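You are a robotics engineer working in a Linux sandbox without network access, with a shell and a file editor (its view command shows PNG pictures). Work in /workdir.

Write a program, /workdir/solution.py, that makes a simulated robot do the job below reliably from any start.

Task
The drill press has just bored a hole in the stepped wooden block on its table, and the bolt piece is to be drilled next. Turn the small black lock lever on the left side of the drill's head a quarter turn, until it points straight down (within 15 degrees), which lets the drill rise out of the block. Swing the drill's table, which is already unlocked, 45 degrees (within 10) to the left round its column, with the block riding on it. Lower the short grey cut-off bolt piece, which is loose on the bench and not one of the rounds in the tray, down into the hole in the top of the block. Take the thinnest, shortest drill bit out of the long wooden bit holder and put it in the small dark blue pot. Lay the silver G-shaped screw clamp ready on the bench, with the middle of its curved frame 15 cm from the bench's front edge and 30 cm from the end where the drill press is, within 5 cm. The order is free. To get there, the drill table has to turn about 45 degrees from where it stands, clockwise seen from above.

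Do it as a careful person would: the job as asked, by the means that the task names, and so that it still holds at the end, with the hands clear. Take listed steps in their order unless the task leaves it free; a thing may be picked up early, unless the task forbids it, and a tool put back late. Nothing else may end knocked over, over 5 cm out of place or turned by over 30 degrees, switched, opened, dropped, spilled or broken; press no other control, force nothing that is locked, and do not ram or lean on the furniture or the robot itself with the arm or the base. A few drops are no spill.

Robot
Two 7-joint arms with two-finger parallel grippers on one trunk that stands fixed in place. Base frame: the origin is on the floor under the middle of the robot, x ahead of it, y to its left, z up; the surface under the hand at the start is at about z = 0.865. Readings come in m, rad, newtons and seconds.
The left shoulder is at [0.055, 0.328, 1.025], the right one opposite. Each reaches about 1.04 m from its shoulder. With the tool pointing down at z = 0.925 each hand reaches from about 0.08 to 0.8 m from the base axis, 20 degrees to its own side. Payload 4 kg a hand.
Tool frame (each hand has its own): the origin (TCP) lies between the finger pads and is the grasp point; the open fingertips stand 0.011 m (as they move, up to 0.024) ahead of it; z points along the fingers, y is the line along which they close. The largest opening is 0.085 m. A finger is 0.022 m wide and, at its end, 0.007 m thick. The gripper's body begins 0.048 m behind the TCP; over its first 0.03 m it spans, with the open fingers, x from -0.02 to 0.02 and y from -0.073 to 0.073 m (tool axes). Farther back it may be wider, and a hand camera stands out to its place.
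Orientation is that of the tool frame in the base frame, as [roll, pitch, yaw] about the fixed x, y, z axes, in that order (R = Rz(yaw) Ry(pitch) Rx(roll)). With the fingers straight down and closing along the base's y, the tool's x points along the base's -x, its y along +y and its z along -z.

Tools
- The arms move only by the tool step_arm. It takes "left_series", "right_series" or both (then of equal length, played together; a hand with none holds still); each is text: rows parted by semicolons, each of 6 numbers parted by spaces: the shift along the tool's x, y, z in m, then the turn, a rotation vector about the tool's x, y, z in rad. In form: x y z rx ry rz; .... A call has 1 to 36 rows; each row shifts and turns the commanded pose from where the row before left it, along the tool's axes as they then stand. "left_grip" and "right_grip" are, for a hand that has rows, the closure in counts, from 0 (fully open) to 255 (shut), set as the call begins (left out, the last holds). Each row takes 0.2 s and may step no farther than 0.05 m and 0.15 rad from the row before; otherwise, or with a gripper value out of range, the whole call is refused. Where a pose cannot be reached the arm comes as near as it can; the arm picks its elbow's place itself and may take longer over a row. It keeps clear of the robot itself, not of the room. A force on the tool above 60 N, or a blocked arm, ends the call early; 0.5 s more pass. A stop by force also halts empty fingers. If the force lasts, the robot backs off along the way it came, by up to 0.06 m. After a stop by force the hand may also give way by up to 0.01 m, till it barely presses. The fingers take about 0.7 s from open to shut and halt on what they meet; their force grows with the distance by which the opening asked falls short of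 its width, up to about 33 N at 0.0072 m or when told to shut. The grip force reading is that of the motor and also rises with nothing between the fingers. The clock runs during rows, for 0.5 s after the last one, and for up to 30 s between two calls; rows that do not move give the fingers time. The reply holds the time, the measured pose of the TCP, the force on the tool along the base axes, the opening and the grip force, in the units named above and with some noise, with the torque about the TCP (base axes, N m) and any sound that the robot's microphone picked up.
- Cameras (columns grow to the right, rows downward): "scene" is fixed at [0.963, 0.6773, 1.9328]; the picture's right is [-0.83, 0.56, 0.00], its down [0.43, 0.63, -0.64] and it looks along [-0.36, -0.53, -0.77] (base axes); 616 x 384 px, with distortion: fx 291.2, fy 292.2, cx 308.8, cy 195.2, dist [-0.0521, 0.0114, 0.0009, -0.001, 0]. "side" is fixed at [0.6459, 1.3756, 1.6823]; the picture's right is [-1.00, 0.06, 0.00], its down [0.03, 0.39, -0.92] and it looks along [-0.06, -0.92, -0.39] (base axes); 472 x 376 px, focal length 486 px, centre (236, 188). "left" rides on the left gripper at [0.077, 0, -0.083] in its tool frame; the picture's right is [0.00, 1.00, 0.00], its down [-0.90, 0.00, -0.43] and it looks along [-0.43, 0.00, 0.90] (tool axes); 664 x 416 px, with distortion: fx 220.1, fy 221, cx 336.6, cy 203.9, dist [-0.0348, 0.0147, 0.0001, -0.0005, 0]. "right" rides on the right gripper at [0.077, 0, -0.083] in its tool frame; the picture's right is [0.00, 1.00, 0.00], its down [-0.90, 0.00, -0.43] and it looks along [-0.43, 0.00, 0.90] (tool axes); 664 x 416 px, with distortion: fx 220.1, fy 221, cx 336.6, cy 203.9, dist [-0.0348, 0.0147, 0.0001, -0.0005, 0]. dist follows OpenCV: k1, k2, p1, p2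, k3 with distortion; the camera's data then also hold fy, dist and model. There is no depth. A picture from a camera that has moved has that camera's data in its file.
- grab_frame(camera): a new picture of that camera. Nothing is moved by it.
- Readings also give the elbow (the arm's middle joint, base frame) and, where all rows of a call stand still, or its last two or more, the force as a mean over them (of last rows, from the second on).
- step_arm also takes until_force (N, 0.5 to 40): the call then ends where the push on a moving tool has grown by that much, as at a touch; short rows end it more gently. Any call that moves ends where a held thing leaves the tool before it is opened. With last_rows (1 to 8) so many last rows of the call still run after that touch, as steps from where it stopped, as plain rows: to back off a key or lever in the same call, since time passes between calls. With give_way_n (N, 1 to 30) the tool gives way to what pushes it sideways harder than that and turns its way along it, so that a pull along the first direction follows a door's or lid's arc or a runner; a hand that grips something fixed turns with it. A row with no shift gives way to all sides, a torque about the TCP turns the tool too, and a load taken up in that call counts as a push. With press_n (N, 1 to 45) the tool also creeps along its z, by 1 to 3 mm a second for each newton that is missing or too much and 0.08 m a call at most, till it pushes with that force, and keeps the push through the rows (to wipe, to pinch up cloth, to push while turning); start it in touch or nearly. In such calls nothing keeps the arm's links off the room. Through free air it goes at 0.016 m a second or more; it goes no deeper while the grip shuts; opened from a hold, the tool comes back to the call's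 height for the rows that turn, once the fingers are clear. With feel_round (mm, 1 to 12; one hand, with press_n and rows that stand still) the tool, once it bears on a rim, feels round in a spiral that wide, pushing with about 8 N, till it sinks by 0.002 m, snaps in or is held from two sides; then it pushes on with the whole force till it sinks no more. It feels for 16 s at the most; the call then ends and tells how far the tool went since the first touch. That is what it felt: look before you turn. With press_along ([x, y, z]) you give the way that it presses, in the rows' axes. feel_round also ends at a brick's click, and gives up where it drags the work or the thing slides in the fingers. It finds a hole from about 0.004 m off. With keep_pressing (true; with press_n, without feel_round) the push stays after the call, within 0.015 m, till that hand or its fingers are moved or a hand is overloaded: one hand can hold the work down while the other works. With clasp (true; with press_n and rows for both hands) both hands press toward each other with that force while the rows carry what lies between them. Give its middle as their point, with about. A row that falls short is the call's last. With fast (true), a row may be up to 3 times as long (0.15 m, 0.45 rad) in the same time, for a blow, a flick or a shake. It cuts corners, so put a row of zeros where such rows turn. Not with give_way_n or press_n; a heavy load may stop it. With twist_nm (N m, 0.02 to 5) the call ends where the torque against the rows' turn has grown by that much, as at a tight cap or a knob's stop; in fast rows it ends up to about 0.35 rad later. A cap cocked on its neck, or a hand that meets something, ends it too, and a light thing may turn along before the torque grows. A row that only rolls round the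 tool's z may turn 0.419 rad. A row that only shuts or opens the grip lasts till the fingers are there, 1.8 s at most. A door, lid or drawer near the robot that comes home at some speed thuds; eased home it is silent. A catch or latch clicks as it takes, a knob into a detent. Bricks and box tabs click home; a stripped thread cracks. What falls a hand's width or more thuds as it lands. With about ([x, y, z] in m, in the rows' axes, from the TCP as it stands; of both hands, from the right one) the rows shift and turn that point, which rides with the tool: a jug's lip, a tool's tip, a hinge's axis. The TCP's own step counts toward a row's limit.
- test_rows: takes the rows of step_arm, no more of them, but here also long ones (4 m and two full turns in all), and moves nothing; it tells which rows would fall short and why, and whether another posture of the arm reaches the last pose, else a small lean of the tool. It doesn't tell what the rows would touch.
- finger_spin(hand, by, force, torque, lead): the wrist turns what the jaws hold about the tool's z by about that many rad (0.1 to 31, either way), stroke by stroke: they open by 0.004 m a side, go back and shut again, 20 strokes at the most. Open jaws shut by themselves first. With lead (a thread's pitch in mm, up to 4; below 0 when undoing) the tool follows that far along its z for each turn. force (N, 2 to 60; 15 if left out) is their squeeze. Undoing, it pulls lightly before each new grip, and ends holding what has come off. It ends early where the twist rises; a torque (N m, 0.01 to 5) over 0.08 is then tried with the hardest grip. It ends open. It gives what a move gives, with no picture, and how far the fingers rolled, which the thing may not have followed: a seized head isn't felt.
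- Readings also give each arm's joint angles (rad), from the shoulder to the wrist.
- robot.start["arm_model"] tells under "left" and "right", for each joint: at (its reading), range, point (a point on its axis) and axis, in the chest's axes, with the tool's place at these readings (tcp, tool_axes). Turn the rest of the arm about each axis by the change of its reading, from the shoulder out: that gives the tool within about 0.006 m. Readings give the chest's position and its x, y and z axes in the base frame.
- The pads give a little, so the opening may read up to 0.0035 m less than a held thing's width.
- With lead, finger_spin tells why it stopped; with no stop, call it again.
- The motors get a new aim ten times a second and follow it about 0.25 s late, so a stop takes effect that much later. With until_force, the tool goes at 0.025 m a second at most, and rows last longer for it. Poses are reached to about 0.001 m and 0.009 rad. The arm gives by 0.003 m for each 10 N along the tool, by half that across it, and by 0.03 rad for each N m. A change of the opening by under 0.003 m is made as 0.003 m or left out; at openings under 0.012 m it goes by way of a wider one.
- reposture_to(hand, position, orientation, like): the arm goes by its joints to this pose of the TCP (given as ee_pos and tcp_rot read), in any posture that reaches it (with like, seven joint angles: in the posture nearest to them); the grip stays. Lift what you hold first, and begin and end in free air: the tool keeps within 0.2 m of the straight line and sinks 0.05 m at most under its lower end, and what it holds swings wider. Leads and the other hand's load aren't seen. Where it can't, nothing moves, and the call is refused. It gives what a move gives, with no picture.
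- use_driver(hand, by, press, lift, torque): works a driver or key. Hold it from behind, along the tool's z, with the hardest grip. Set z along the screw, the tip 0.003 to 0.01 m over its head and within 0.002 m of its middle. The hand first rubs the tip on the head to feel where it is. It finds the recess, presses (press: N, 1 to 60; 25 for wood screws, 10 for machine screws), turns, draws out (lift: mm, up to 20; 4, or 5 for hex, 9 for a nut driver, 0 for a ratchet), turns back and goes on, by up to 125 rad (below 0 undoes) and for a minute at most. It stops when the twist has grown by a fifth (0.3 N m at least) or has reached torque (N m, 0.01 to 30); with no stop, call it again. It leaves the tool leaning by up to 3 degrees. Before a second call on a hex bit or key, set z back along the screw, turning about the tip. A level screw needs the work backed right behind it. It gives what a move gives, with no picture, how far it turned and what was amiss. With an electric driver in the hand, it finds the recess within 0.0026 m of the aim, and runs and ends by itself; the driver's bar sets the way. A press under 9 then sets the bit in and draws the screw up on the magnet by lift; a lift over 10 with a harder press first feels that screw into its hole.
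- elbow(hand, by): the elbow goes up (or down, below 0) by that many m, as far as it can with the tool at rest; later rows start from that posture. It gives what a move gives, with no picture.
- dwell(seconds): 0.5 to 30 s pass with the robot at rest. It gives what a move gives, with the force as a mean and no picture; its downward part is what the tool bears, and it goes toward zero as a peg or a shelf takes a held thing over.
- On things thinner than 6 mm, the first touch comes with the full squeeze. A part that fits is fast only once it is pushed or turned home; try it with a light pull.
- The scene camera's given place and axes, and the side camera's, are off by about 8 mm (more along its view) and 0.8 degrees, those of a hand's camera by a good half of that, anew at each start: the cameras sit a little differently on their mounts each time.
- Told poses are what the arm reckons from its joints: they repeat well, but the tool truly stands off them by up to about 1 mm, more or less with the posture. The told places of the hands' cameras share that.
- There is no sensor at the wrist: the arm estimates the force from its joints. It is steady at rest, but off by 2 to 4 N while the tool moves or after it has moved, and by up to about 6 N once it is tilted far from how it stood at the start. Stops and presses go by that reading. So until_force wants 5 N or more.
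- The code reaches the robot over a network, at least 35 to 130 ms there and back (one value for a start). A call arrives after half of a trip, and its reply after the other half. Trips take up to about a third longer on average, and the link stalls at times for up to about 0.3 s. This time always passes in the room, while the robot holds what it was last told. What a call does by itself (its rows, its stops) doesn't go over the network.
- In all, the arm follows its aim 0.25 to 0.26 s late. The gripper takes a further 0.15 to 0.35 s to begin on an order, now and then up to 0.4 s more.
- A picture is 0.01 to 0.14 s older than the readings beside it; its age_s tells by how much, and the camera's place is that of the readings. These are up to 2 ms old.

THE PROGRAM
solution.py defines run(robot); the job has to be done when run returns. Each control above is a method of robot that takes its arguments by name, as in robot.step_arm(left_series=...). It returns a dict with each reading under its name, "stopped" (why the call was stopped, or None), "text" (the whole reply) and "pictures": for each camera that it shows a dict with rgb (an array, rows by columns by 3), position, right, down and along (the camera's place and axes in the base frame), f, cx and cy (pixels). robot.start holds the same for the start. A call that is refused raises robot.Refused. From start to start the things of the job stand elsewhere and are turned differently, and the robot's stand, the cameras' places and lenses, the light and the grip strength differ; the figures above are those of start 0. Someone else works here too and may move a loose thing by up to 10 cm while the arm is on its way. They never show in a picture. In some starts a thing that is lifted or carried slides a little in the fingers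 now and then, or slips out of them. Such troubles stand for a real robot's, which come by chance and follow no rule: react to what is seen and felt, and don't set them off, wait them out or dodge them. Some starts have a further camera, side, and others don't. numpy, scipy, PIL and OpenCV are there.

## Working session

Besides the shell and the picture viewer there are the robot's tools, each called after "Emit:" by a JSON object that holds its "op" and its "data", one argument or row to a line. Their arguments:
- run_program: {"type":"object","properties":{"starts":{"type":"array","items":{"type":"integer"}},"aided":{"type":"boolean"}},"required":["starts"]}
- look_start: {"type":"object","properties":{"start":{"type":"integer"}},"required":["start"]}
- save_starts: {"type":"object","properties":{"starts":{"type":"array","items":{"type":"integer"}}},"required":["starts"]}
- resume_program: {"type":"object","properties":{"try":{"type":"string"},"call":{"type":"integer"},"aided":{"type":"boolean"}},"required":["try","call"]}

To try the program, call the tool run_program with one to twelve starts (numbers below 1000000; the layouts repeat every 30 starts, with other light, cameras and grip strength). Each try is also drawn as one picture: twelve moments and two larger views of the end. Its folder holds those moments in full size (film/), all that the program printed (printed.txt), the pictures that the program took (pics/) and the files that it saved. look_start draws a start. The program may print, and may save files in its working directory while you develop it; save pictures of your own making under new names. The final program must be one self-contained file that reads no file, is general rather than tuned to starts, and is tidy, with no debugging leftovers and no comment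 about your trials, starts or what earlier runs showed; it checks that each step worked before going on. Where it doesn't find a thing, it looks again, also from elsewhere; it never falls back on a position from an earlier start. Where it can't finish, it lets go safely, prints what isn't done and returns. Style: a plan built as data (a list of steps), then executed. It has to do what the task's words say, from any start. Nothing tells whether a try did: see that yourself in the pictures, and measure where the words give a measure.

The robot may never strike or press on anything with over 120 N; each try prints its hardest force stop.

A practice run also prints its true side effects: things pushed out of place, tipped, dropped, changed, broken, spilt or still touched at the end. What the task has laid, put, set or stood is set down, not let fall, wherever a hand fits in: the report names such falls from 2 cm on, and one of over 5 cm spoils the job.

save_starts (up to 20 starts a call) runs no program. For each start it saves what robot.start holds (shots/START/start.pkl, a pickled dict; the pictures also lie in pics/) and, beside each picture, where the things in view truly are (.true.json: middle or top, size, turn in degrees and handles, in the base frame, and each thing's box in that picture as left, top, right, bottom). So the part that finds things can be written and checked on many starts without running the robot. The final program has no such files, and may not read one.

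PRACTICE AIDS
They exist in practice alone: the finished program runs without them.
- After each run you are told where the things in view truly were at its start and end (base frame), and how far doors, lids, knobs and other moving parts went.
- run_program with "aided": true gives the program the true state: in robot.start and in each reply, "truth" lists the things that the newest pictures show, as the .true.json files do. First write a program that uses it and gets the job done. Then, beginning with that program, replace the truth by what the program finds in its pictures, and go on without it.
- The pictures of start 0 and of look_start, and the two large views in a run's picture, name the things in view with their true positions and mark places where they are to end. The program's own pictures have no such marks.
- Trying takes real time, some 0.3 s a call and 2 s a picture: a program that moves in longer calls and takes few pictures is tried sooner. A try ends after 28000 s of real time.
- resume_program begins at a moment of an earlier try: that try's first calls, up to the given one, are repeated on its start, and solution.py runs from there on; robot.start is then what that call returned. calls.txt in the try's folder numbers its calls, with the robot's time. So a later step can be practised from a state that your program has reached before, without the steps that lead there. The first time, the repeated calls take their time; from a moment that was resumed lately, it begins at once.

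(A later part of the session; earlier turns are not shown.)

```bash
cd /workdir && ls && wc -l p*.py && cat p7_job.py p8_plan.py
```

```text
__pycache__
dev.py
dv.py
ed.py
fake.py
kin.py
mont.py
old
p0_head.py
p1_arm.py
p2_cell.py
p3_cam.py
p4_fit.py
p5_things.py
p6_scene.py
p7_job.py
p8_plan.py
pics
runs
sh.py
shots
solution.py
start0
t1.py
t10.py
t11.py
t12.py
t13.py
t14.py
t15.py
t2.py
t3.py
t4.py
t5.py
t6.py
t7.py
t8.py
t9.py
tr.py
v
zoom.py
  186 p0_head.py
  422 p1_arm.py
   72 p2_cell.py
  186 p3_cam.py
  146 p4_fit.py
  152 p5_things.py
  212 p6_scene.py
  301 p7_job.py
   48 p8_plan.py
 1725 total


# ---------------------------------------------------------------- the job

TABLE_TURN = 45.0
CLAMP_GOAL = (0.15, 0.30, 0.0)
CLAMP_MIDDLE = np.array([0.012, 0.0, 0.0])
APPROACH, LIFT = 0.07, 0.045
POTTING = Limits(0.017, ("pot", "bench", "clutter"))
SLACK = 0.022  # how much wider than a thing the fingers open to take it
LEVER_WIDTH = 0.0145


def grasp_poses(hold, frame):
    return [hold.pose(frame.to_base(foot), frame.yaw + azimuth, tilt) for foot, azimuth, tilt in hold.grasps]


def taking(hold, frame, margin=0.004):
    """The ways to take a thing that stands at this frame, and their limits."""
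    ways = [Way([backed(pose, APPROACH), pose, raised(pose, LIFT)], hold.cost, k) for k, pose in enumerate(grasp_poses(hold, frame))]
    return ways, Limits(hold.width + SLACK, (hold.name, "bench", "clutter"), margin=margin)


def setting(frames, hold):
    """The ways to set a held thing down at one of these frames, the first by preference, and their limits."""
    ways = [Way([raised(pose, LIFT), pose], 0.3 * k, frame) for k, frame in enumerate(frames) for pose in grasp_poses(hold, frame)]
    return ways, Limits(hold.width, (hold.name, "bench", "clutter", "holder"), hold)


class Job(Scene):
    """The steps of the job, and what tells that each of them is done."""

    def __init__(self, robot):
        super().__init__(robot)
        self.reachable_bolt = None
        self.inside = set()

    # ------------------------------------------------------------ taking and setting down

    def best_hold(self, name, later, margin=0.004):
        """The arm and the hold that suit best both the taking of a thing and its later move, or None."""
        return self.cell.cheapest({hold: [taking(hold, self.at[name], margin), later(hold)] for hold in HOLDS[name]})

    def pick(self, name, later):
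        """Take a loose thing and lift it; give the arm that holds it."""
        frame = self.know(name)
        arm, hold = self.best_hold(name, later) or (None, None)
        if not arm:
            self.unsure.add(name)
            raise Trouble(f"neither arm finds a clear way to the {name}")
        self.cell.use(arm).grip(hold.width + SLACK)
        way = arm.reach(*taking(hold, frame))
        if not self.is_still_there(name, arm):
            raise Trouble(f"the {name} is no longer where it was seen")
        there = arm.feel(grasp_poses(hold, self.at[name])[way.note], 9) < 0.004 and self.is_still_there(name, arm)
        seen_foot = (self.at[name].to_base(hold.grasps[way.note][0]) - arm.place) @ arm.axes
        self.unsure.add(name)
        if not (there and 0.6 * hold.width < arm.grip(0) + 0.001 < 1.2 * hold.width + 0.002):
            arm.grip(hold.width + SLACK)
            arm.glide(way.poses[0], pace=0.015, contact=True)
            raise Trouble(f"the {name} did not come between the fingers")
        del self.cell.room[name]
        arm.hold = replace(hold, foot=np.array([seen_foot[0], hold.foot[1], seen_foot[2]]))
        arm.shift(LIFT * UP, pace=0.006)
        return arm

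    def let_go(self, arm, *way_out):
        """Open the fingers, and take them off the thing through these poses, or else upward."""
        hold, arm.hold = arm.hold, None
        arm.grip(hold.width + 0.014)
        arm.glide(*way_out or [raised((arm.place, arm.axes), LIFT)], pace=0.015, contact=True)

    def set_down(self, arm, frames):
        """Set what an arm holds down at one of these frames."""
        name = arm.hold.name
        way = arm.reach(*setting(frames, arm.hold))
        if arm.feel(raised(way.poses[1], 0.006), 9) < 0.003:
            arm.feel(raised(way.poses[1], -0.001), 9, 0.001)
        self.note(name, way.note)
        self.let_go(arm)

    def recover(self):
        """After trouble: put back what a hand still holds, and note where a thing has slipped out."""
        for arm in self.cell.arms.values():
            with suppress(Trouble):
                if arm.hold and not arm.has_slipped:
                    self.set_down(arm, [self.at[arm.hold.name]])
            if arm.hold:
                name = arm.hold.name
                with suppress(Trouble):
                    if not arm.has_slipped:
                        arm.feel(raised((arm.place, arm.axes), BENCH_HEIGHT - arm.foot[2]), 9)
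                self.note(name, Frame(at_height(arm.foot, BENCH_HEIGHT), self.at[name].yaw))
                self.let_go(arm)

    def clear_hands(self):
        for arm in self.cell.arms.values():
            self.cell.park(arm)

    def hands_are_clear(self):
        return len(self.cell.parked) == len(HANDS)

    # ------------------------------------------------------------ the lock lever

    def lever_pose(self, angle, fingers, side):
        """The pose, with the fingers along this line, that holds the lever's handle at this angle below level."""
        along = self.at["head"].moved(yaw=180, lean=90 + angle)
        closing = side * unit(np.cross(along.axes[:, 2], fingers))
        return backed((along.to_base((0, 0, 0.046)), np.stack([np.cross(closing, fingers), closing, fingers], 1)), 0.012)

    def turning(self):
        """The ways to take the lever by its handle and turn it down, and their limits."""
        ways = []
        for slant, pitch, side in product((0, 12, 24, 36), (0, 12, -12), (1, -1)):
            grasp = aim(self.at["head"].yaw - 90 + slant, pitch)[:, 2], side
            poses = [self.lever_pose(angle, *grasp) for angle in np.linspace(self.lever_angle, 95, 5)]
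            ways.append(Way([backed(poses[0], 0.06), *poses, backed(poses[-1], 0.05)], (slant + abs(pitch)) / 25, grasp))
        return ways, Limits(LEVER_WIDTH + SLACK, ("lever",))

    def turn_lever(self):
        head = self.know("head")
        if self.lever_is_down():
            return
        arm = self.cell.choose(self.turning())
        arm.grip(LEVER_WIDTH + SLACK)
        way = arm.reach(*self.turning())
        self.unsure.add("head")
        lag = np.zeros(3)
        held = arm.feel(way.poses[1], 12) < 0.004 and abs(arm.grip(0) - LEVER_WIDTH) < 0.005
        for _ in range(4 * held):
            x, _, z = head.to_local(arm.place + 0.012 * arm.axes[:, 2])
            self.lever_angle = np.degrees(np.arctan2(-z, -x))
            if self.lever_angle > 85:
                break
            poses = [self.lever_pose(angle, *way.note) for angle in np.linspace(self.lever_angle, 95, 8)[1:]]
            lag = lag + poses[-1][0] - arm.place if arm.glide(*poses, pace=0.012, contact=True) else np.zeros(3)
        arm.shift(-lag)
        arm.grip(LEVER_WIDTH + SLACK)
        self.note_head(head.moved(COLUMN_FROM_LEVER))
        arm.shift(-0.06 * arm.axes[:, 2])
        self.know("head")

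    def lever_is_down(self):
        return "head" not in self.unsure and self.lever_angle >= 82 and self.drill_is_up

    # ------------------------------------------------------------ the table

    def pushing(self, goal):
        """The ways to push the table's edge round to this angle with shut fingers, and their limits."""
        start, drill = self.table_angle(), self.at["drill"]
        side, ways = (-1 if goal > start else 1), []
        for slant, follow, pitch in product((15, 0, 30, -15), (0.8, 0.4), (35, 50)):
            poses = []
            for angle in np.linspace(start + 5 * side, goal, 8):
                axes = aim(drill.yaw - start - side * slant - follow * (angle - start), pitch)
                poses.append(backed((drill.moved(yaw=-angle).to_base((-0.198, 0.094 * side, 0.116)), axes), 0.016))
            ways.append(Way([backed(poses[0], APPROACH), *poses], abs(slant - 15) / 30 + (0.8 - follow), side))
        return ways, Limits(0, ("table",))

    def push_table(self, goal):
        self.know("table")
        if abs(self.table_angle() - goal) < 4:
            return
        arm = self.cell.choose(self.pushing(goal))
        arm.grip(0)
        way = arm.reach(*self.pushing(goal))
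        self.unsure.add("table")
        if arm.feel(way.poses[1], 12) < 0.004:
            arm.glide(*way.poses[2:], pace=0.005, until_force=40, contact=True)
            nearest = np.argmin([norm(place - arm.place) for place, _ in way.poses[1:]])
            self.note_table(np.linspace(self.table_angle(), goal, len(way.poses) - 1)[nearest])
            arm.shift(0.012 * way.note * self.at["table"].axes[:, 1])
        arm.shift(-APPROACH * arm.axes[:, 2])
        self.know("table")

    def swing_table(self):
        self.push_table(TABLE_TURN)

    def table_is_swung(self):
        return "table" in self.at.keys() - self.unsure and abs(self.table_angle() - TABLE_TURN) < 5

    # ------------------------------------------------------------ the bolt piece

    def inserting(self, hold):
        """The ways to lower the held bolt into the block's hole, and their limits."""
        mouth = self.at["block"].origin
        ways = [Way([hold.pose(mouth + height * UP - back * heading(azimuth), azimuth)
                     for height, back in ((0.025, 0.03), (0.004, 0), (-0.013, 0))], note=azimuth) for azimuth in range(0, 360, 15)]
        return ways, Limits(0.025, ("block",), hold)

    def free_bolt(self):
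        """See to it that the bolt can be taken to the hole with the table swung; if need be, stand it elsewhere."""
        self.know("bolt")
        with self.table_imagined_at(TABLE_TURN):
            if self.best_hold("bolt", self.inserting, 0.01):
                self.reachable_bolt = self.at["bolt"]
                return
        drill = self.at["drill"]
        spots = [Frame(spot) for spot in self.bare_spots(drill.origin + 0.33 * heading(drill.yaw + 150))[:4]]
        if not spots:
            raise Trouble("there is no bare spot for the bolt")
        if not self.best_hold("bolt", partial(setting, spots)):
            self.push_table(0)
        self.set_down(self.pick("bolt", partial(setting, spots)), spots)

    def bolt_is_free(self):
        return self.bolt_is_in() or "bolt" in self.at.keys() - self.unsure and self.at["bolt"] is self.reachable_bolt

    def insert_bolt(self):
        arm = self.pick("bolt", self.inserting)
        for radius in (2, 3, 4):
            azimuth = arm.reach(*self.inserting(arm.hold)).note
            self.note("block", fit([arm.look()], self.at["block"], (0.003, 0.003, 0, 1), self.solids("block"), HOLE)[1])
            mouth = self.at["block"].origin
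            arm.glide(arm.hold.pose(mouth + 0.01 * UP, azimuth), pace=0.01)
            if arm.feel(arm.hold.pose(mouth - 0.012 * UP, azimuth), 6, 0.002) > 0.004:
                arm.step([np.zeros(6)] * 3, press_n=8, feel_round=radius, press_along=(-UP @ arm.axes).tolist())
            if arm.foot[2] < mouth[2] - 0.007:
                arm.look()
                self.let_go(arm)
                self.see_table()
                self.inside.add("bolt")
                return
            arm.shift(0.025 * UP)
        raise Trouble("the bolt does not go into the hole")

    def bolt_is_in(self):
        return "bolt" in self.inside

    # ------------------------------------------------------------ the drill bit

    def release_way(self, arm, hold, azimuth):
        """The way, with about this azimuth, that brings the held bit deepest into the pot and leaves the hand room."""
        pot, balls = self.at["pot"].origin, hand_balls(POTTING.opening)
        fingers = corners((-0.011, 0.011), (-0.016, 0.016), (0.024, -0.02))
        solids = self.solids("holder", "wall", "clutter", "clamp")

        def judge(changes):
            """Costs of turning the hand and of shifting the bit's foot from the pot's middle, and the hand's poses."""
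            axes = turn(changes[:, :3]) @ aim(azimuth, hold.pitch)
            foot, shank = changes[:, 3:] + POT_HEIGHT / 2 * UP, axes @ (UP @ aim(0, hold.pitch))
            place, depth = pot + foot - axes @ hold.foot, np.maximum(POT_HEIGHT - foot[:, 2:], 0)
            aside = np.maximum(norm(foot[:, :2]), norm((foot + depth * shank / shank[:, 2:])[:, :2]))
            centres, tips = (place[:, None] + local @ np.swapaxes(axes, 1, 2) for local in (balls[:, :3], fingers))
            gap = np.min([solid.distance(centres) - balls[:, 3] for solid in solids], (0, 2))
            slack = arm.chain.slack(place + (depth + 0.005) * UP, axes)
            height = foot[:, 2] - POT_FLOOR
            faults = np.c_[0.0055 - gap, aside - 0.017, 0.004 - slack, 0.007 - height, (0.82 - shank[:, 2]) / 10,
                           pot[2] + POT_HEIGHT + 0.003 - tips[..., 2].min(1)]
            own = 40 * height + 250 * np.maximum(height - 0.015, 0) + 40 * aside + norm(changes[:, :3])
            room = 60 * np.maximum(0.025 - gap, 0) + 40 * np.maximum(0.025 - slack, 0)
            return own + 5000 * np.maximum(faults, 0).sum(1), room, place, axes, depth

        best = climb(lambda changes: -sum(judge(changes)[:2]), (0.2, 0.2, 0.1, 0.008, 0.008, 0.015), 16, 150)[0]
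        cost, _, place, axes, depth = (part[0] for part in judge(best[None]))
        above = place + (depth + 0.005) * UP, axes
        return Way([backed(above, 0.045), above, (place, axes)], cost)

    def potting(self, hold):
        """The ways to lower the held bit into the pot, and their limits."""
        arm = min(self.cell.arms.values(), key=lambda arm: norm(arm.shoulder - self.at["bit"].origin))
        azimuth = bearing(self.at["pot"].origin - arm.shoulder)
        ways = [self.release_way(arm, hold, azimuth + aside) for aside in (-45, -22, 0, 22, 45)]
        return ways, replace(POTTING, hold=hold)

    def move_bit(self):
        self.know("pot")
        arm = self.pick("bit", self.potting)
        doubted = None
        for _ in range(4):
            pot = self.know("pot")
            before, above, inside = arm.reach(*self.potting(arm.hold)).poses
            arm.look()
            arm.glide(above, pace=0.015)
            if arm.feel(inside, 6) < 0.012 and (is_over_pot(arm.look(), pot) or doubted and norm(pot.origin - doubted.origin) < 0.005):
                self.let_go(arm, above, before)
                self.views_of(pot.origin + 0.03 * UP, 0.22)
                self.inside.add("bit")
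                return
            arm.glide(above, before, pace=0.01, contact=True)
            self.unsure.add("pot")
            doubted = pot
        raise Trouble("the bit does not go into the pot")

    def bit_is_in(self):
        return "bit" in self.inside

    # ------------------------------------------------------------ the clamp

    def clamp_goals(self):
        goal = self.at["bench"].to_base(CLAMP_GOAL)
        return [Frame(goal, self.at["clamp"].yaw + aside).moved(-CLAMP_MIDDLE) for aside in (0, 15, -15, 35, -35, 60, -60)]

    def lay_clamp(self):
        self.know("clamp")
        if not self.clamp_is_laid():
            self.set_down(self.pick("clamp", partial(setting, self.clamp_goals())), self.clamp_goals())
            self.know("clamp")

    def clamp_is_laid(self):
        return "clamp" in self.at.keys() - self.unsure and norm(self.at["clamp"].origin - self.clamp_goals()[0].origin) < 0.02


# ---------------------------------------------------------------- the plan

@dataclass(eq=False)
class Step:
    """What is to be done, how, what tells that it is done, which steps come first, and how often it may be tried."""
    name: str
    do: object
    is_done: object
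    needs: tuple = ()
    tries: int = 4


def plan(job):
    return [
        Step("find the bench", job.find_bench, lambda: "bench" in job.at, tries=2),
        Step("find the things", job.survey, lambda: "bolt" in job.at, ("find the bench",), 2),
        Step("turn the lock lever down", job.turn_lever, job.lever_is_down, ("find the things",)),
        Step("have the bolt within reach", job.free_bolt, job.bolt_is_free, ("turn the lock lever down",), 12),
        Step("swing the table", job.swing_table, job.table_is_swung, ("turn the lock lever down",), 6),
        Step("lower the bolt into the hole", job.insert_bolt, job.bolt_is_in, ("swing the table",), 7),
        Step("put the bit in the pot", job.move_bit, job.bit_is_in, ("find the things",), 6),
        Step("lay the clamp ready", job.lay_clamp, job.clamp_is_laid, ("find the things",), 8),
        Step("get the hands clear", job.clear_hands, job.hands_are_clear, ("find the bench",)),
    ]


def execute(steps, recover):
    """Keep doing the first step that is open and may be tried; give the names of those that stay open."""
    while True:
        undone = [step.name for step in steps if not step.is_done()]
        step = next((step for step in steps if step.name in undone and step.tries and not set(step.needs) & set(undone)), None)
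        if not step:
            return undone
        step.tries -= 1
        try:
            step.do()
        except Exception as trouble:
            print(f"{step.name}: {trouble}")
            with suppress(Exception):
                recover()


def run(robot):
    job = Job(robot)
    undone = execute(plan(job), job.recover)
    print(f"Not done: {'; '.join(undone)}." if undone else "The job is done.")
```

```bash
cd /workdir && cat p0_head.py p1_arm.py p2_cell.py
```

```text
"""Bench job at a drill press, done with two arms and their hand cameras.

Lengths are in metres and angles in degrees, except joint angles and rotation vectors.
"""
from contextlib import contextmanager, suppress
from dataclasses import dataclass, replace
from functools import cached_property, partial
from itertools import product

import cv2
import numpy as np
from scipy import ndimage
from scipy.optimize import least_squares
from scipy.sparse.csgraph import dijkstra
from scipy.spatial.transform import Rotation

UP = np.array([0.0, 0.0, 1.0])
HANDS = ("left", "right")
BENCH_HEIGHT = 0.865


class Trouble(Exception):
    """A step did not go as it should."""


class NoWay(Trouble):
    """No clear way leads to where a hand is wanted."""


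# ---------------------------------------------------------------- geometry

def norm(v):
    return np.linalg.norm(v, axis=-1)


def unit(v):
    v = np.asarray(v, float)
    return v / norm(v)[..., None]


def heading(angle):
    """Level unit vector at this angle from the base's x axis."""
    a = np.radians(angle)
    return np.stack([np.cos(a), np.sin(a), np.zeros_like(a)], -1)


def bearing(v):
    return np.degrees(np.arctan2(v[..., 1], v[..., 0]))


def wrap(angle):
    return (angle + 180.0) % 360.0 - 180.0


def turn(vector):
    return Rotation.from_rotvec(vector).as_matrix()


def turn_between(first, second):
    """Rotation vector, in the axes of the first frame, that leads to the second."""
    return Rotation.from_matrix(np.swapaxes(first, -1, -2) @ second).as_rotvec()


def about_up(angle):
    return turn(np.radians(angle) * UP)


def at_height(point, z):
    return np.array([point[0], point[1], z])


def aim(azimuth, pitch, roll=0.0):
    """Tool axes with the fingers along azimuth, pitch below level, the camera on top."""
    p = np.radians(pitch)
    z = heading(azimuth) * np.cos(p) - UP * np.sin(p)
    x = heading(azimuth) * np.sin(p) + UP * np.cos(p)
    return np.stack([x, np.cross(z, x), z], 1) @ about_up(roll)


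def corners(*spans):
    """All points that take one value from each span."""
    return np.array(list(product(*spans)), float)


def lattice(low, high, spacing, z):
    """Points on the level z, as an array with x along its rows' index and y along its columns'."""
    x, y = np.meshgrid(np.arange(low[0], high[0], spacing), np.arange(low[1], high[1], spacing), indexing="ij")
    return np.stack([x, y, np.full_like(x, z)], -1)


def rectangle(low, high, z, spacing=0.004):
    """Points that fill a level rectangle evenly."""
    spans = [np.linspace(a, b, int(abs(b - a) / spacing) + 2) for a, b in zip(low, high)]
    return corners(*spans, (z,))


def circle(radius, z, count=16):
    return radius * heading(np.arange(count) * 360 / count) + z * UP


def stroke(path, z, spacing=0.004):
    """Points along a level line through the (x, y) corners of a path."""
    path = np.c_[path, np.full(len(path), z)]
    return np.vstack([np.linspace(a, b, int(norm(b - a) / spacing) + 1, endpoint=False) for a, b in zip(path, path[1:])])


@dataclass
class Frame:
    """A thing's origin, its turn about the vertical, and the lean of its z axis toward its x."""
    origin: np.ndarray
    yaw: float = 0.0
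    lean: float = 0.0

    @cached_property
    def axes(self):
        return about_up(self.yaw) @ turn([0, np.radians(self.lean), 0])

    def to_base(self, local):
        return self.origin + np.asarray(local, float) @ self.axes.T

    def to_local(self, point):
        return (np.asarray(point, float) - self.origin) @ self.axes

    def moved(self, local=(0, 0, 0), yaw=0.0, lean=0.0):
        return Frame(self.to_base(local), self.yaw + yaw, self.lean + lean)


@dataclass
class Solid:
    """A box between two corners given in a frame; its edges along that frame's z may be rounded."""
    frame: Frame
    low: tuple
    high: tuple
    rounding: float = 0.0

    def distance(self, points):
        low, high = np.array(self.low), np.array(self.high)
        d = np.abs(self.frame.to_local(points) - (low + high) / 2) - (high - low) / 2
        x, y = d[..., 0] + self.rounding, d[..., 1] + self.rounding
        side = np.hypot(np.maximum(x, 0), np.maximum(y, 0)) + np.minimum(np.maximum(x, y), 0)
        side, z = side - self.rounding, d[..., 2]
        return np.hypot(np.maximum(side, 0), np.maximum(z, 0)) + np.minimum(np.maximum(side, z), 0)

    def outline(self, eye):
        """Points on the edges that face the eye, and the edges' directions there."""
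        low, high, eye = np.array(self.low), np.array(self.high), self.frame.to_local(eye)
        spacing = np.clip(np.sort(high - low)[2] / 24, 0.0015, 0.008)
        (x0, y0), (x1, y1) = low[:2] + self.rounding, high[:2] - self.rounding
        hubs = np.array([[x1, y1, 0], [x0, y1, 0], [x0, y0, 0], [x1, y0, 0]])
        rim, angles = [], []
        for k, hub in enumerate(hubs):
            arc = 90 * k + np.linspace(0, 90, 7 if self.rounding else 2)
            side = np.linspace(hub, hubs[(k + 1) % 4], int(norm(hub - hubs[(k + 1) % 4]) / spacing) + 2)[1:-1]
            rim += [hub] * len(arc) + list(side)
            angles += list(arc) + [90 * k + 90] * len(side)
        normals = heading(np.array(angles))
        rim = np.array(rim) + self.rounding * normals
        facing = ((eye - rim) * normals).sum(1) > 0
        upright = facing != np.roll(facing, -1)
        if not self.rounding:
            upright |= facing & (np.diff(angles, append=360) > 0)
        share = np.clip(norm(rim - np.roll(rim, 1, 0)) / spacing, 0, 1)
        thinned = np.diff(np.floor(np.cumsum(share)), prepend=0) > 0
        points, directions = [], []
        for z, open_to_eye in ((low[2], eye[2] < low[2]), (high[2], eye[2] > high[2])):
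            shown = thinned & (facing | open_to_eye)
            points.append(rim[shown] + z * UP)
            directions.append(np.cross(UP, normals[shown]))
        for z in np.arange(low[2] + spacing / 2, high[2], spacing):
            points.append((rim + np.roll(rim, -1, 0))[upright] / 2 + z * UP)
            directions.append(np.tile(UP, (upright.sum(), 1)))
        return self.frame.to_base(np.vstack(points)), np.vstack(directions) @ self.frame.axes.T


def rod(frame, radius, start, end):
    """A cylinder along a frame's z axis."""
    return Solid(frame, (-radius, -radius, start), (radius, radius, end), radius)


def backed(pose, distance):
    """A tool's pose drawn back along its fingers."""
    return pose[0] - distance * pose[1][:, 2], pose[1]


def raised(pose, height):
    return pose[0] + height * UP, pose[1]


# ---------------------------------------------------------------- arms

FULL_OPENING = 0.085
CAMERA_PLACE = np.array([0.077, 0.0, -0.083])
CAMERA_TILT = 25.5
HAND_BALLS = np.array([  # x, y, z in tool axes, radius
    [0, 0, -0.080, 0.034], [0, 0, -0.112, 0.041], [0, 0, -0.150, 0.044], [0, 0, -0.195, 0.048],
    [0, 0, -0.250, 0.060], [0.086, 0.006, -0.098, 0.022], [0.086, -0.006, -0.098, 0.022],
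    [0.062, 0.026, -0.152, 0.028], [0.062, -0.026, -0.152, 0.028],
    [-0.036, 0.010, -0.097, 0.021], [-0.036, -0.010, -0.097, 0.021],
    [-0.036, 0.010, -0.117, 0.021], [-0.036, -0.010, -0.117, 0.021]])
FINGER_BALLS, LINK_BALLS = 6, 10
DETOURS = ((0, 0, 0), (0.08, 0, 0), (0.18, 0, 0), (0, 0.12, 0), (0.08, 0.24, 0), (0, 0, 0.1))  # up, home, back


def fingertip_reach(opening):
    """How far the fingertips stand ahead of the TCP."""
    return 0.024 - 0.013 * (opening / FULL_OPENING) ** 2


def hand_balls(opening):
    """Balls that cover the hand, those of the fingers first."""
    half, tip = opening / 2, fingertip_reach(opening)
    finger = np.array([[0, half + 0.003, tip - 0.010, 0.011], [0, half + 0.005, tip - 0.028, 0.012],
                       [0, half + 0.016, tip - 0.050, 0.019], [0, 0.044 + 0.25 * half, -0.064, 0.022]])
    both = np.stack([finger, finger * [1, -1, 1, 1]], 1).reshape(-1, 4)
    return np.vstack([both, HAND_BALLS])


class Chain:
    """Kinematics of one arm, for many postures at a time."""

    def __init__(self, start, hand):
        model = start["arm_model"][hand]
        origin, axes = np.array(start["chest position"]), np.array(start["chest axes"])
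        self.at = np.array(model["at"])
        self.low, self.high = np.array(model["range"]).T
        self.points = origin + np.array(model["point"] + [model["tcp"]]) @ axes
        self.axes = unit(np.array(model["axis"]) @ axes)
        self.tool = Rotation.from_matrix((np.array(model["tool_axes"]) @ axes).T).as_matrix()
        self.cross = np.array([np.cross(axis, -np.eye(3)) for axis in self.axes])
        lengths = norm(np.diff(self.points, axis=0))
        self.arm_length, self.hand_length = lengths[1:5].sum(), lengths[5:].sum()

    def slack(self, place, axes):
        """How much farther the wrist could be from the shoulder than it is in this pose."""
        return self.arm_length - norm(place - self.hand_length * axes[..., 2] - self.points[1])

    def forward(self, q):
        """Points on the joints' axes and the TCP, the joints' axes, and the tool's axes."""
        change = np.atleast_2d(q) - self.at
        rotation = np.tile(np.eye(3), (len(change), 1, 1))
        points, axes = [np.tile(self.points[0], (len(change), 1))], []
        for i, cross in enumerate(self.cross):
            angle = change[:, i, None, None]
            axes.append(rotation @ self.axes[i])
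            rotation = rotation @ (np.eye(3) + np.sin(angle) * cross + (1 - np.cos(angle)) * (cross @ cross))
            points.append(points[-1] + rotation @ (self.points[i + 1] - self.points[i]))
        return np.stack(points, 1), np.stack(axes, 1), rotation @ self.tool

    def solve(self, place, axes, q, rounds):
        """Least-norm inverse kinematics from the postures q; also gives what is left to go."""
        for done in range(rounds + 1):
            points, joint_axes, tool = self.forward(q)
            swing = Rotation.from_matrix(axes @ np.swapaxes(tool, 1, 2)).as_rotvec()
            error = np.hstack([place - points[:, 7], 0.3 * swing])
            if done == rounds:
                return q, norm(error)
            rates = np.concatenate([np.cross(joint_axes, points[:, 7:] - points[:, :7]), 0.3 * joint_axes], 2)
            damping = (2e-5 + 0.1 * norm(error) ** 2)[:, None, None] * np.eye(6)
            step = rates @ np.linalg.solve(np.swapaxes(rates, 1, 2) @ rates + damping, error[..., None])
            q = np.clip(q + step[..., 0], self.low + 0.04, self.high - 0.04)

    def follow(self, q, place, axes, steps):
        """Postures along straight tool paths from q to these poses, and whether they get there."""
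        points, _, tool = self.forward(q)
        swing = turn_between(tool, axes)
        path, reached = [], np.ones(len(q), bool)
        for part in np.linspace(0, 1, steps + 1)[1:]:
            q, left = self.solve(points[:, 7] + part * (place - points[:, 7]), tool @ turn(part * swing), q, 4)
            reached &= (left < 0.001) & (np.delete(np.minimum(q - self.low, self.high - q), 3, 1).min(1) > 0.06)
            path.append(q)
        return np.stack(path, 1), reached

    def balls(self, q, opening):
        """Centres and radii of balls that cover the hand and the moving links."""
        points, axes, tool = self.forward(q)
        hand = hand_balls(opening)
        shoulder, elbow, wrist = points[:, 1], points[:, 3], points[:, 5]
        links = [(wrist + side * 0.025 * axes[:, 5], 0.058) for side in (-1, 1)]
        links += [(wrist + part * (elbow - wrist), 0.065) for part in (0.25, 0.5, 0.75)]
        links += [(elbow + side * 0.025 * axes[:, 3], 0.07) for side in (-1, 1)]
        links += [(elbow + part * (shoulder - elbow), 0.07) for part in (0.2, 0.4, 0.6)]
        centres = points[:, 7:] + hand[:, :3] @ np.swapaxes(tool, 1, 2)
        return (np.concatenate([centres, np.stack([c for c, _ in links], 1)], 1),
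                np.r_[hand[:, 3], [r for _, r in links]])


@dataclass
class Way:
    """One way to do a move: a first pose, further poses joined by straight lines, and a cost."""
    poses: list
    cost: float = 0.0
    note: object = None


@dataclass(eq=False)
class Hold:
    """How a thing sits in the fingers. Its foot and the balls that cover it are given in the tool's axes.

    The thing stands as it should when the hand has this pitch. Each of the grasps that give
    this hold is the foot's place, the hand's azimuth and its tilt, in the thing's own frame.
    """
    name: str
    width: float
    foot: np.ndarray
    pitch: float
    balls: np.ndarray
    grasps: list
    cost: float = 0.0

    def pose(self, point, azimuth, tilt=0.0):
        """The tool's pose that has the thing's foot at this point."""
        axes = aim(azimuth, self.pitch + tilt)
        return point - axes @ self.foot, axes


@dataclass
class Limits:
    """The fingers' opening along a way, what they hold, what they and their load may touch, and the least gap."""
    opening: float = None
    touch: tuple = ()
    hold: Hold = None
    margin: float = 0.004
    alone: bool = False


class Arm:
    """One arm: plans postures that keep clear of the room's solids, and carries them out."""

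    def __init__(self, cell, hand):
        self.cell, self.hand = cell, hand
        self.chain = Chain(cell.robot.start, hand)
        self.side = 1.0 if hand == "left" else -1.0
        self.shoulder = self.chain.points[1]
        self.hold = None
        self.random = np.random.default_rng(0)
        self.mount = Mount()

    def read(self, name):
        return np.array(self.cell.reading[f"{self.hand}_{name}"], float)

    q = property(lambda self: self.read("joint angles"))
    place = property(lambda self: self.read("ee_pos"))
    axes = property(lambda self: Rotation.from_euler("xyz", self.read("tcp_rot")).as_matrix())
    opening = property(lambda self: float(self.read("grip_width")))
    other = property(lambda self: self.cell.arms[HANDS[self.hand == "left"]])
    foot = property(lambda self: self.place + self.axes @ self.hold.foot)
    has_slipped = property(lambda self: self.hold is not None and self.opening < self.hold.width / 2)

    def clearance(self, q, limits=Limits()):
        """Least gap between the arm in these postures and the room or the other arm."""
        shape, q = q.shape[:-1], q.reshape(-1, 7)
        hold = limits.hold or self.hold
        load = hold.balls if hold else np.zeros((0, 4))
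        centres, radii = self.chain.balls(q, self.opening if limits.opening is None else limits.opening)
        points, _, tool = self.chain.forward(q)
        centres = np.concatenate([points[:, 7:] + load[:, :3] @ np.swapaxes(tool, 1, 2), centres], 1)
        radii = np.r_[load[:, 3], radii]
        parts = {name: slice(len(load) + FINGER_BALLS, None) for name in limits.touch}
        parts.update({"tools": slice(-LINK_BALLS, None), self.hand: slice(2 - LINK_BALLS)})
        gap = np.full(len(q), 0.1)
        for name, solids in self.cell.room.items():
            part = parts.get(name, slice(None))
< truncated lines 363-385 >
...hain.axes[0, 2]
        return np.clip(q, self.chain.low + 0.1, self.chain.high - 0.1)

    def trace(self, q, courses):
        """Postures along straight lines from each of q through its own list of poses, and whether they get there."""
        path, good = np.broadcast_to(q, (len(courses), 7))[:, None], np.ones(len(courses), bool)
        for poses in zip(*courses):
            places, axes = map(np.array, zip(*poses))
            points, _, tool = self.chain.forward(path[:, -1])
            swings = norm(turn_between(tool, axes))
            length = max(norm(places - points[:, 7]).max() / 0.025, swings.max() / 0.12)
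            leg, reached = self.chain.follow(path[:, -1], places, axes, int(min(length, 22)) + 1)
            path, good = np.concatenate([path, leg], 1), good & reached & (swings < 2.7)
        return path, good

    def price(self, q, ways, limits):
        """What it costs to go each way from its own first posture; infinite where it can't be done."""
        path, good = self.trace(q, [way.poses[1:] for way in ways])
        gap = np.full(len(ways), -1.0)
        if good.any():
            gap[good] = self.clearance(path[good], limits).min(1)
        cost = self.strain(path) + 60 * np.maximum(0.025 - gap, 0) + [way.cost for way in ways]
        return np.where(gap > limits.margin, cost, np.inf)

    def rate(self, ways, limits):
        """For each way that this arm can go, in whatever posture, its cost, itself and its first posture."""
        tries = int(np.clip(400 // len(ways), 6, 40))
        places, axes = (np.repeat(part, tries, 0) for part in zip(*(way.poses[0] for way in ways)))
        q = self.seeds(places)
        q[::tries] = self.q
        q, left = self.chain.solve(places, axes, q, 25)
        which, q = np.flatnonzero(left < 0.001) // tries, q[left < 0.001]
        if not len(q):
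            return []
        cost = self.price(q, [ways[k] for k in which], limits) + 0.25 * np.abs(q - self.q).max(1)
        best = {}
        for i in np.argsort(cost)[:np.isfinite(cost).sum()]:
            best.setdefault(which[i], (float(cost[i]), ways[which[i]], q[i]))
        return list(best.values())

    def rank(self, ways, limits):
        """The few best ways, rated."""
        ways = [way for way in ways if all(self.chain.slack(*pose) > 0 for pose in way.poses)]
        ways, best = sorted(ways, key=lambda way: way.cost), []
        for first in range(0, len(ways), 50):
            if best and best[0][0] < ways[first].cost + 0.6:
                break
            best = sorted(best + self.rate(ways[first:first + 50], limits), key=lambda rated: rated[0])[:6]
        return best

    def detours(self, pose):
        """The pose itself, then poses above it, nearer to the shoulder and back along the fingers."""
        place, axes = pose
        home = unit(at_height(self.shoulder - place, 0))
        return [(place + up * UP + back * home - out * axes[:, 2], axes) for up, back, out in DETOURS]

    def keeps_clear(self, path, margin):
        """Whether paths keep this gap, or near their ends as much of it as they can; also gives their gaps."""
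        gap = self.clearance(path)
        tcp = self.chain.forward(path.reshape(-1, 7))[0][:, 7].reshape(len(path), -1, 3)
        ramps = [gap[:, [end]] + 0.2 * norm(tcp - tcp[:, [end]]) - 0.003 for end in (0, -1)]
        return (gap >= np.minimum(margin, np.minimum(*ramps))).all(1), gap

    def trip(self, ways, limits, detours):
        """The cheapest clear course of straight lines from here into one of the ways: its cost, poses and way."""
        trips = [([leave, enter, way.poses[0]], way) for way in ways for leave, enter in
                 product(self.detours((self.place, self.axes))[:detours], self.detours(way.poses[0])[:detours])]
        lead, good = self.trace(self.q, [course for course, _ in trips])
        trips, lead = [trip for trip, reached in zip(trips, good) if reached], lead[good]
        if not trips:
            return np.inf, None, None
        clear, gap = self.keeps_clear(lead, 0.012)
        length = [norm(np.diff([self.place] + [place for place, _ in course], axis=0)).sum() for course, _ in trips]
        cost = self.price(lead[:, -1], [way for _, way in trips], limits) + 0.3 * self.strain(lead)
        cost += np.array(length) + 40 * np.maximum(np.minimum(gap[:, [0, -1]].min(1), 0.04) - gap.min(1), 0)
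        cost[~clear] = np.inf
        return cost.min(), *trips[cost.argmin()]

    def swing_is_clear(self, first, second):
        """Whether the joints can run straight from one posture to another."""
        parts = np.linspace(0, 1, int(np.abs(second - first).max() / 0.05) + 3)[:, None]
        path = first + parts * (second - first)
        tcp = self.chain.forward(path)[0][:, 7]
        return (norm(tcp - tcp[0] - parts * (tcp[-1] - tcp[0])).max() < 0.16
                and tcp[:, 2].min() > min(tcp[0, 2], tcp[-1, 2]) - 0.035 and self.keeps_clear(path[None], 0.07)[0][0])

    def route(self, goal):
        """Postures that lead from here to the goal by clear swings of the joints, or none."""
        here = self.q
        if self.swing_is_clear(here, goal):
            return [goal]
        parts = self.random.uniform(size=(1200, 1))
        spread = self.random.normal(size=(1200, 7)) * self.random.uniform(0.1, 0.7, (1200, 1))
        stops = np.clip(here + parts * (goal - here) + spread, self.chain.low + 0.2, self.chain.high - 0.2)
        nodes = np.vstack([here, goal, stops[self.clearance(stops) > 0.085][:100]])
        lengths = norm(nodes[:, None] - nodes) + 0.8
        checked = set()
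        for _ in range(400):
            before = dijkstra(lengths, indices=1, return_predecessors=True)[1]
            if before[0] < 0:
                break
            chain = [0]
            while chain[-1] != 1:
                chain.append(before[chain[-1]])
            for a, b in zip(chain, chain[1:]):
                if (a, b) not in checked and not self.swing_is_clear(nodes[a], nodes[b]):
                    lengths[a, b] = lengths[b, a] = 0
                    break
                checked.add((a, b))
            else:
                return list(nodes[chain[1:]])
        return []

    def swing(self, posture):
        """Go to a posture by the joints; False if the robot refuses."""
        points, _, tool = self.chain.forward(posture)
        try:
            reply = self.cell.call("reposture_to", hand=self.hand, position=points[0, 7].tolist(), like=posture.tolist(),
                                   orientation=Rotation.from_matrix(tool[0]).as_euler("xyz").tolist())
        except self.cell.robot.Refused:
            return False
        if reply["stopped"]:
            raise Trouble(f"the {self.hand} arm was stopped: {reply['stopped']}")
        return True

    def reposture(self, ways, limits):
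        """Draw back into free air, and there swing the joints to a posture that suits one of the ways."""
        exits = self.detours((self.place, self.axes))
        path, good = self.trace(self.q, [[pose] for pose in exits])
        clear, gap = self.keeps_clear(path, 0.012)
        self.glide(exits[np.where(good & clear, gap[:, -1], -1).argmax()], contact=True)
        entries = [Way([pose, *way.poses], way.cost) for way in ways for pose in self.detours(way.poses[0])[1:]]
        postures = [(cost - 30 * self.clearance(q[None])[0], q) for cost, _, q in self.rank(entries, limits)]
        for _, posture in sorted(postures, key=lambda pair: pair[0])[:3]:
            stops = self.route(posture)
            if stops and all(self.swing(stop) for stop in stops):
                return

    def reach(self, ways, limits):
        """Go to the first pose of the best of these ways that can be got to, and give that way."""
        for leeway in (6.0 if self.hold else 2.5, 6.0, 30.0, 30.0):
            ranked = self.rank(ways, limits)
            if not ranked:
                continue
            best = [way for _, way, _ in ranked]
            for detours, extra in ((1, 1.2), (len(DETOURS), leeway)):
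                cost, course, way = self.trip(best, limits, detours)
                if cost < ranked[0][0] + extra:
                    with suppress(NoWay):
                        for pose in course:
                            if pose is course[-1] or norm(pose[0] - self.place) > 0.004:
                                self.glide(pose)
                        return way
                    break
            else:
                self.reposture(best, limits)
        raise NoWay(f"the {self.hand} arm finds no clear way")

    def step(self, rows, opening=None, **options):
        options[f"{self.hand}_series"] = ";".join(" ".join(f"{v:.5f}" for v in row) for row in rows)
        if opening is not None:
            options[f"{self.hand}_grip"] = int(round(255 * np.clip(1 - opening / FULL_OPENING, 0, 1)))
        return self.cell.call("step_arm", **options)

    def glide(self, *poses, pace=0.035, contact=False, **options):
        """Move the tool in straight lines through the poses, by at most pace in a row; True if nothing stopped it.

        Unless contact is expected, falling short of the last pose is trouble.
        """
        place, axes, rows = self.place, self.axes, []
        for goal, goal_axes in poses:
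            swing = turn_between(axes, goal_axes)
            count = int(max(norm(goal - place) / pace, norm(swing) / min(0.13, 5 * pace))) + 1
            rows += [np.r_[(goal - place) @ axes @ turn(swing * k / count), swing] / count for k in range(count)]
            place, axes = goal, goal_axes
        for first in range(0, len(rows), 36):
            stopped = self.step(rows[first:first + 36], **options)["stopped"]
            if stopped:
                break
        if not contact and (norm(self.place - place) > 0.012 or norm(turn_between(self.axes, axes)) > 0.08):
            raise Trouble(f"the {self.hand} arm was stopped: {stopped}") if stopped else NoWay("a pose is out of reach")
        return not stopped

    def shift(self, by, **options):
        return self.glide((self.place + by, self.axes), contact=True, **options)

    def feel(self, pose, force, pace=0.004):
        """Move slowly to a pose, or till something is touched; gives how far the tool still is from it."""
        self.glide(pose, pace=pace, contact=True, until_force=force)
        return norm(self.place - pose[0])

    def grip(self, opening):
        """Set the fingers' opening, and give the opening that they come to."""
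        if abs(self.opening - opening) > 0.002 or not opening:
            self.step([np.zeros(6)], opening)
        return self.opening

    def look(self):
        """A new picture from this hand's camera."""
        self.cell.call("dwell", seconds=0.5)
        picture = self.cell.call("grab_frame", camera=self.hand)["pictures"][self.hand]
        shot = Shot(picture, self.mount, (self.place, self.axes), self.opening, self.other.body())
        self.mount.add(shot)
        return shot

    def observe(self, ways):
        self.reach(ways, VIEWING)
        if not self.hold:
            self.grip(FULL_OPENING)
        return self.look()


VIEWING = Limits(FULL_OPENING, margin=0.02)


def vantages(target, distance, azimuth, pitch, leeway=1.0):
    """Ways to get a hand's camera to see the target from about this distance, along about this direction."""
    ways = []
    for scale, aside, steeper in product((1, 0.85, 1.2, 1.45), (0, -15, 15, -35, 35, -60, 60), (0, -12, 12, 25)):
        sight = azimuth + leeway * aside, pitch + leeway * steeper
        axes = aim(sight[0], sight[1] - CAMERA_TILT + 6)
        camera = target - scale * distance * aim(*sight)[:, 2]
        ways.append(Way([(camera - axes @ CAMERA_PLACE, axes)], 4 * abs(scale - 1) + abs(aside) / 30 + abs(steeper) / 14))
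    return ways


class Cell:
    """The robot, its newest readings, and the solids that its arms keep clear of."""

    def __init__(self, robot):
        self.robot = robot
        self.reading = robot.start
        self.arms = {hand: Arm(self, hand) for hand in HANDS}
        self.parked = set()
        self.room = {hand: [rod(Frame(at_height(arm.chain.points[0], 0)), 0.06, 0, arm.shoulder[2] + 0.06)]
                     for hand, arm in self.arms.items()}
        trunk = Frame(np.zeros(3))
        self.room["mast"] = [rod(trunk.moved((-0.02, 0, 0)), 0.045, 0, 1.8),
                             Solid(trunk, (-0.13, -0.13, 1.56), (0.16, 0.13, 1.85))]

    def call(self, control, **arguments):
        reply = getattr(self.robot, control)(**arguments)
        if "t" in reply:
            self.reading = reply
        for arm in self.arms.values():
            if arm.has_slipped:
                raise Trouble(f"the {arm.hold.name} slipped out of the fingers")
        return reply

    def park(self, arm):
        """Get an arm out to its own side, clear of the bench and of the other arm's work."""
        if arm not in self.parked:
            arm.reach([Way([(arm.shoulder + out * heading(arm.side * swing) + 0.15 * UP, aim(arm.side * azimuth, pitch))])
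                       for out, swing, azimuth, pitch in product((0.45, 0.55), (45, 55), (-10, 20, 50), (45, 70))],
                      Limits(margin=0.03))
            self.parked.add(arm)

    def use(self, arm):
        """Make room for an arm to work."""
        self.park(arm.other)
        self.parked.discard(arm)
        return arm

    def cheapest(self, plans):
        """The arm and the key of the plan that suit each other best, or None.

        A plan lists pairs of ways and limits. While an arm holds something, the other one is not asked.
        """
        best, least = None, np.inf
        arms = [arm for arm in self.arms.values() if arm.hold] or sorted(self.arms.values(), key=lambda arm: arm in self.parked)
        for (key, plan), arm in product(plans.items(), arms):
            cost = 0.6 * (arm in self.parked)
            for ways, limits in plan:
                ranked = arm.rank(ways, replace(limits, alone=True)) if cost + min(way.cost for way in ways) < least else []
                cost += ranked[0][0] if ranked else np.inf
            if cost < least:
                best, least = (arm, key), cost
        return best

    def choose(self, *plan):
        """Make room for the arm that suits a plan best, and give it."""
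        best = self.cheapest({None: plan})
        if not best:
            raise NoWay("neither arm finds a clear way")
        return self.use(best[0])

    def observe(self, *views):
        """A picture from each view that can be got to, by one hand if it can do them all."""
        best = self.cheapest({None: [(ways, VIEWING) for ways in views]})
        shots = []
        for ways in views:
            with suppress(NoWay):
                shots.append((self.use(best[0]) if best else self.choose((ways, VIEWING))).observe(ways))
        if not shots:
            raise NoWay("neither hand gets to a place to look from")
        return shots
```

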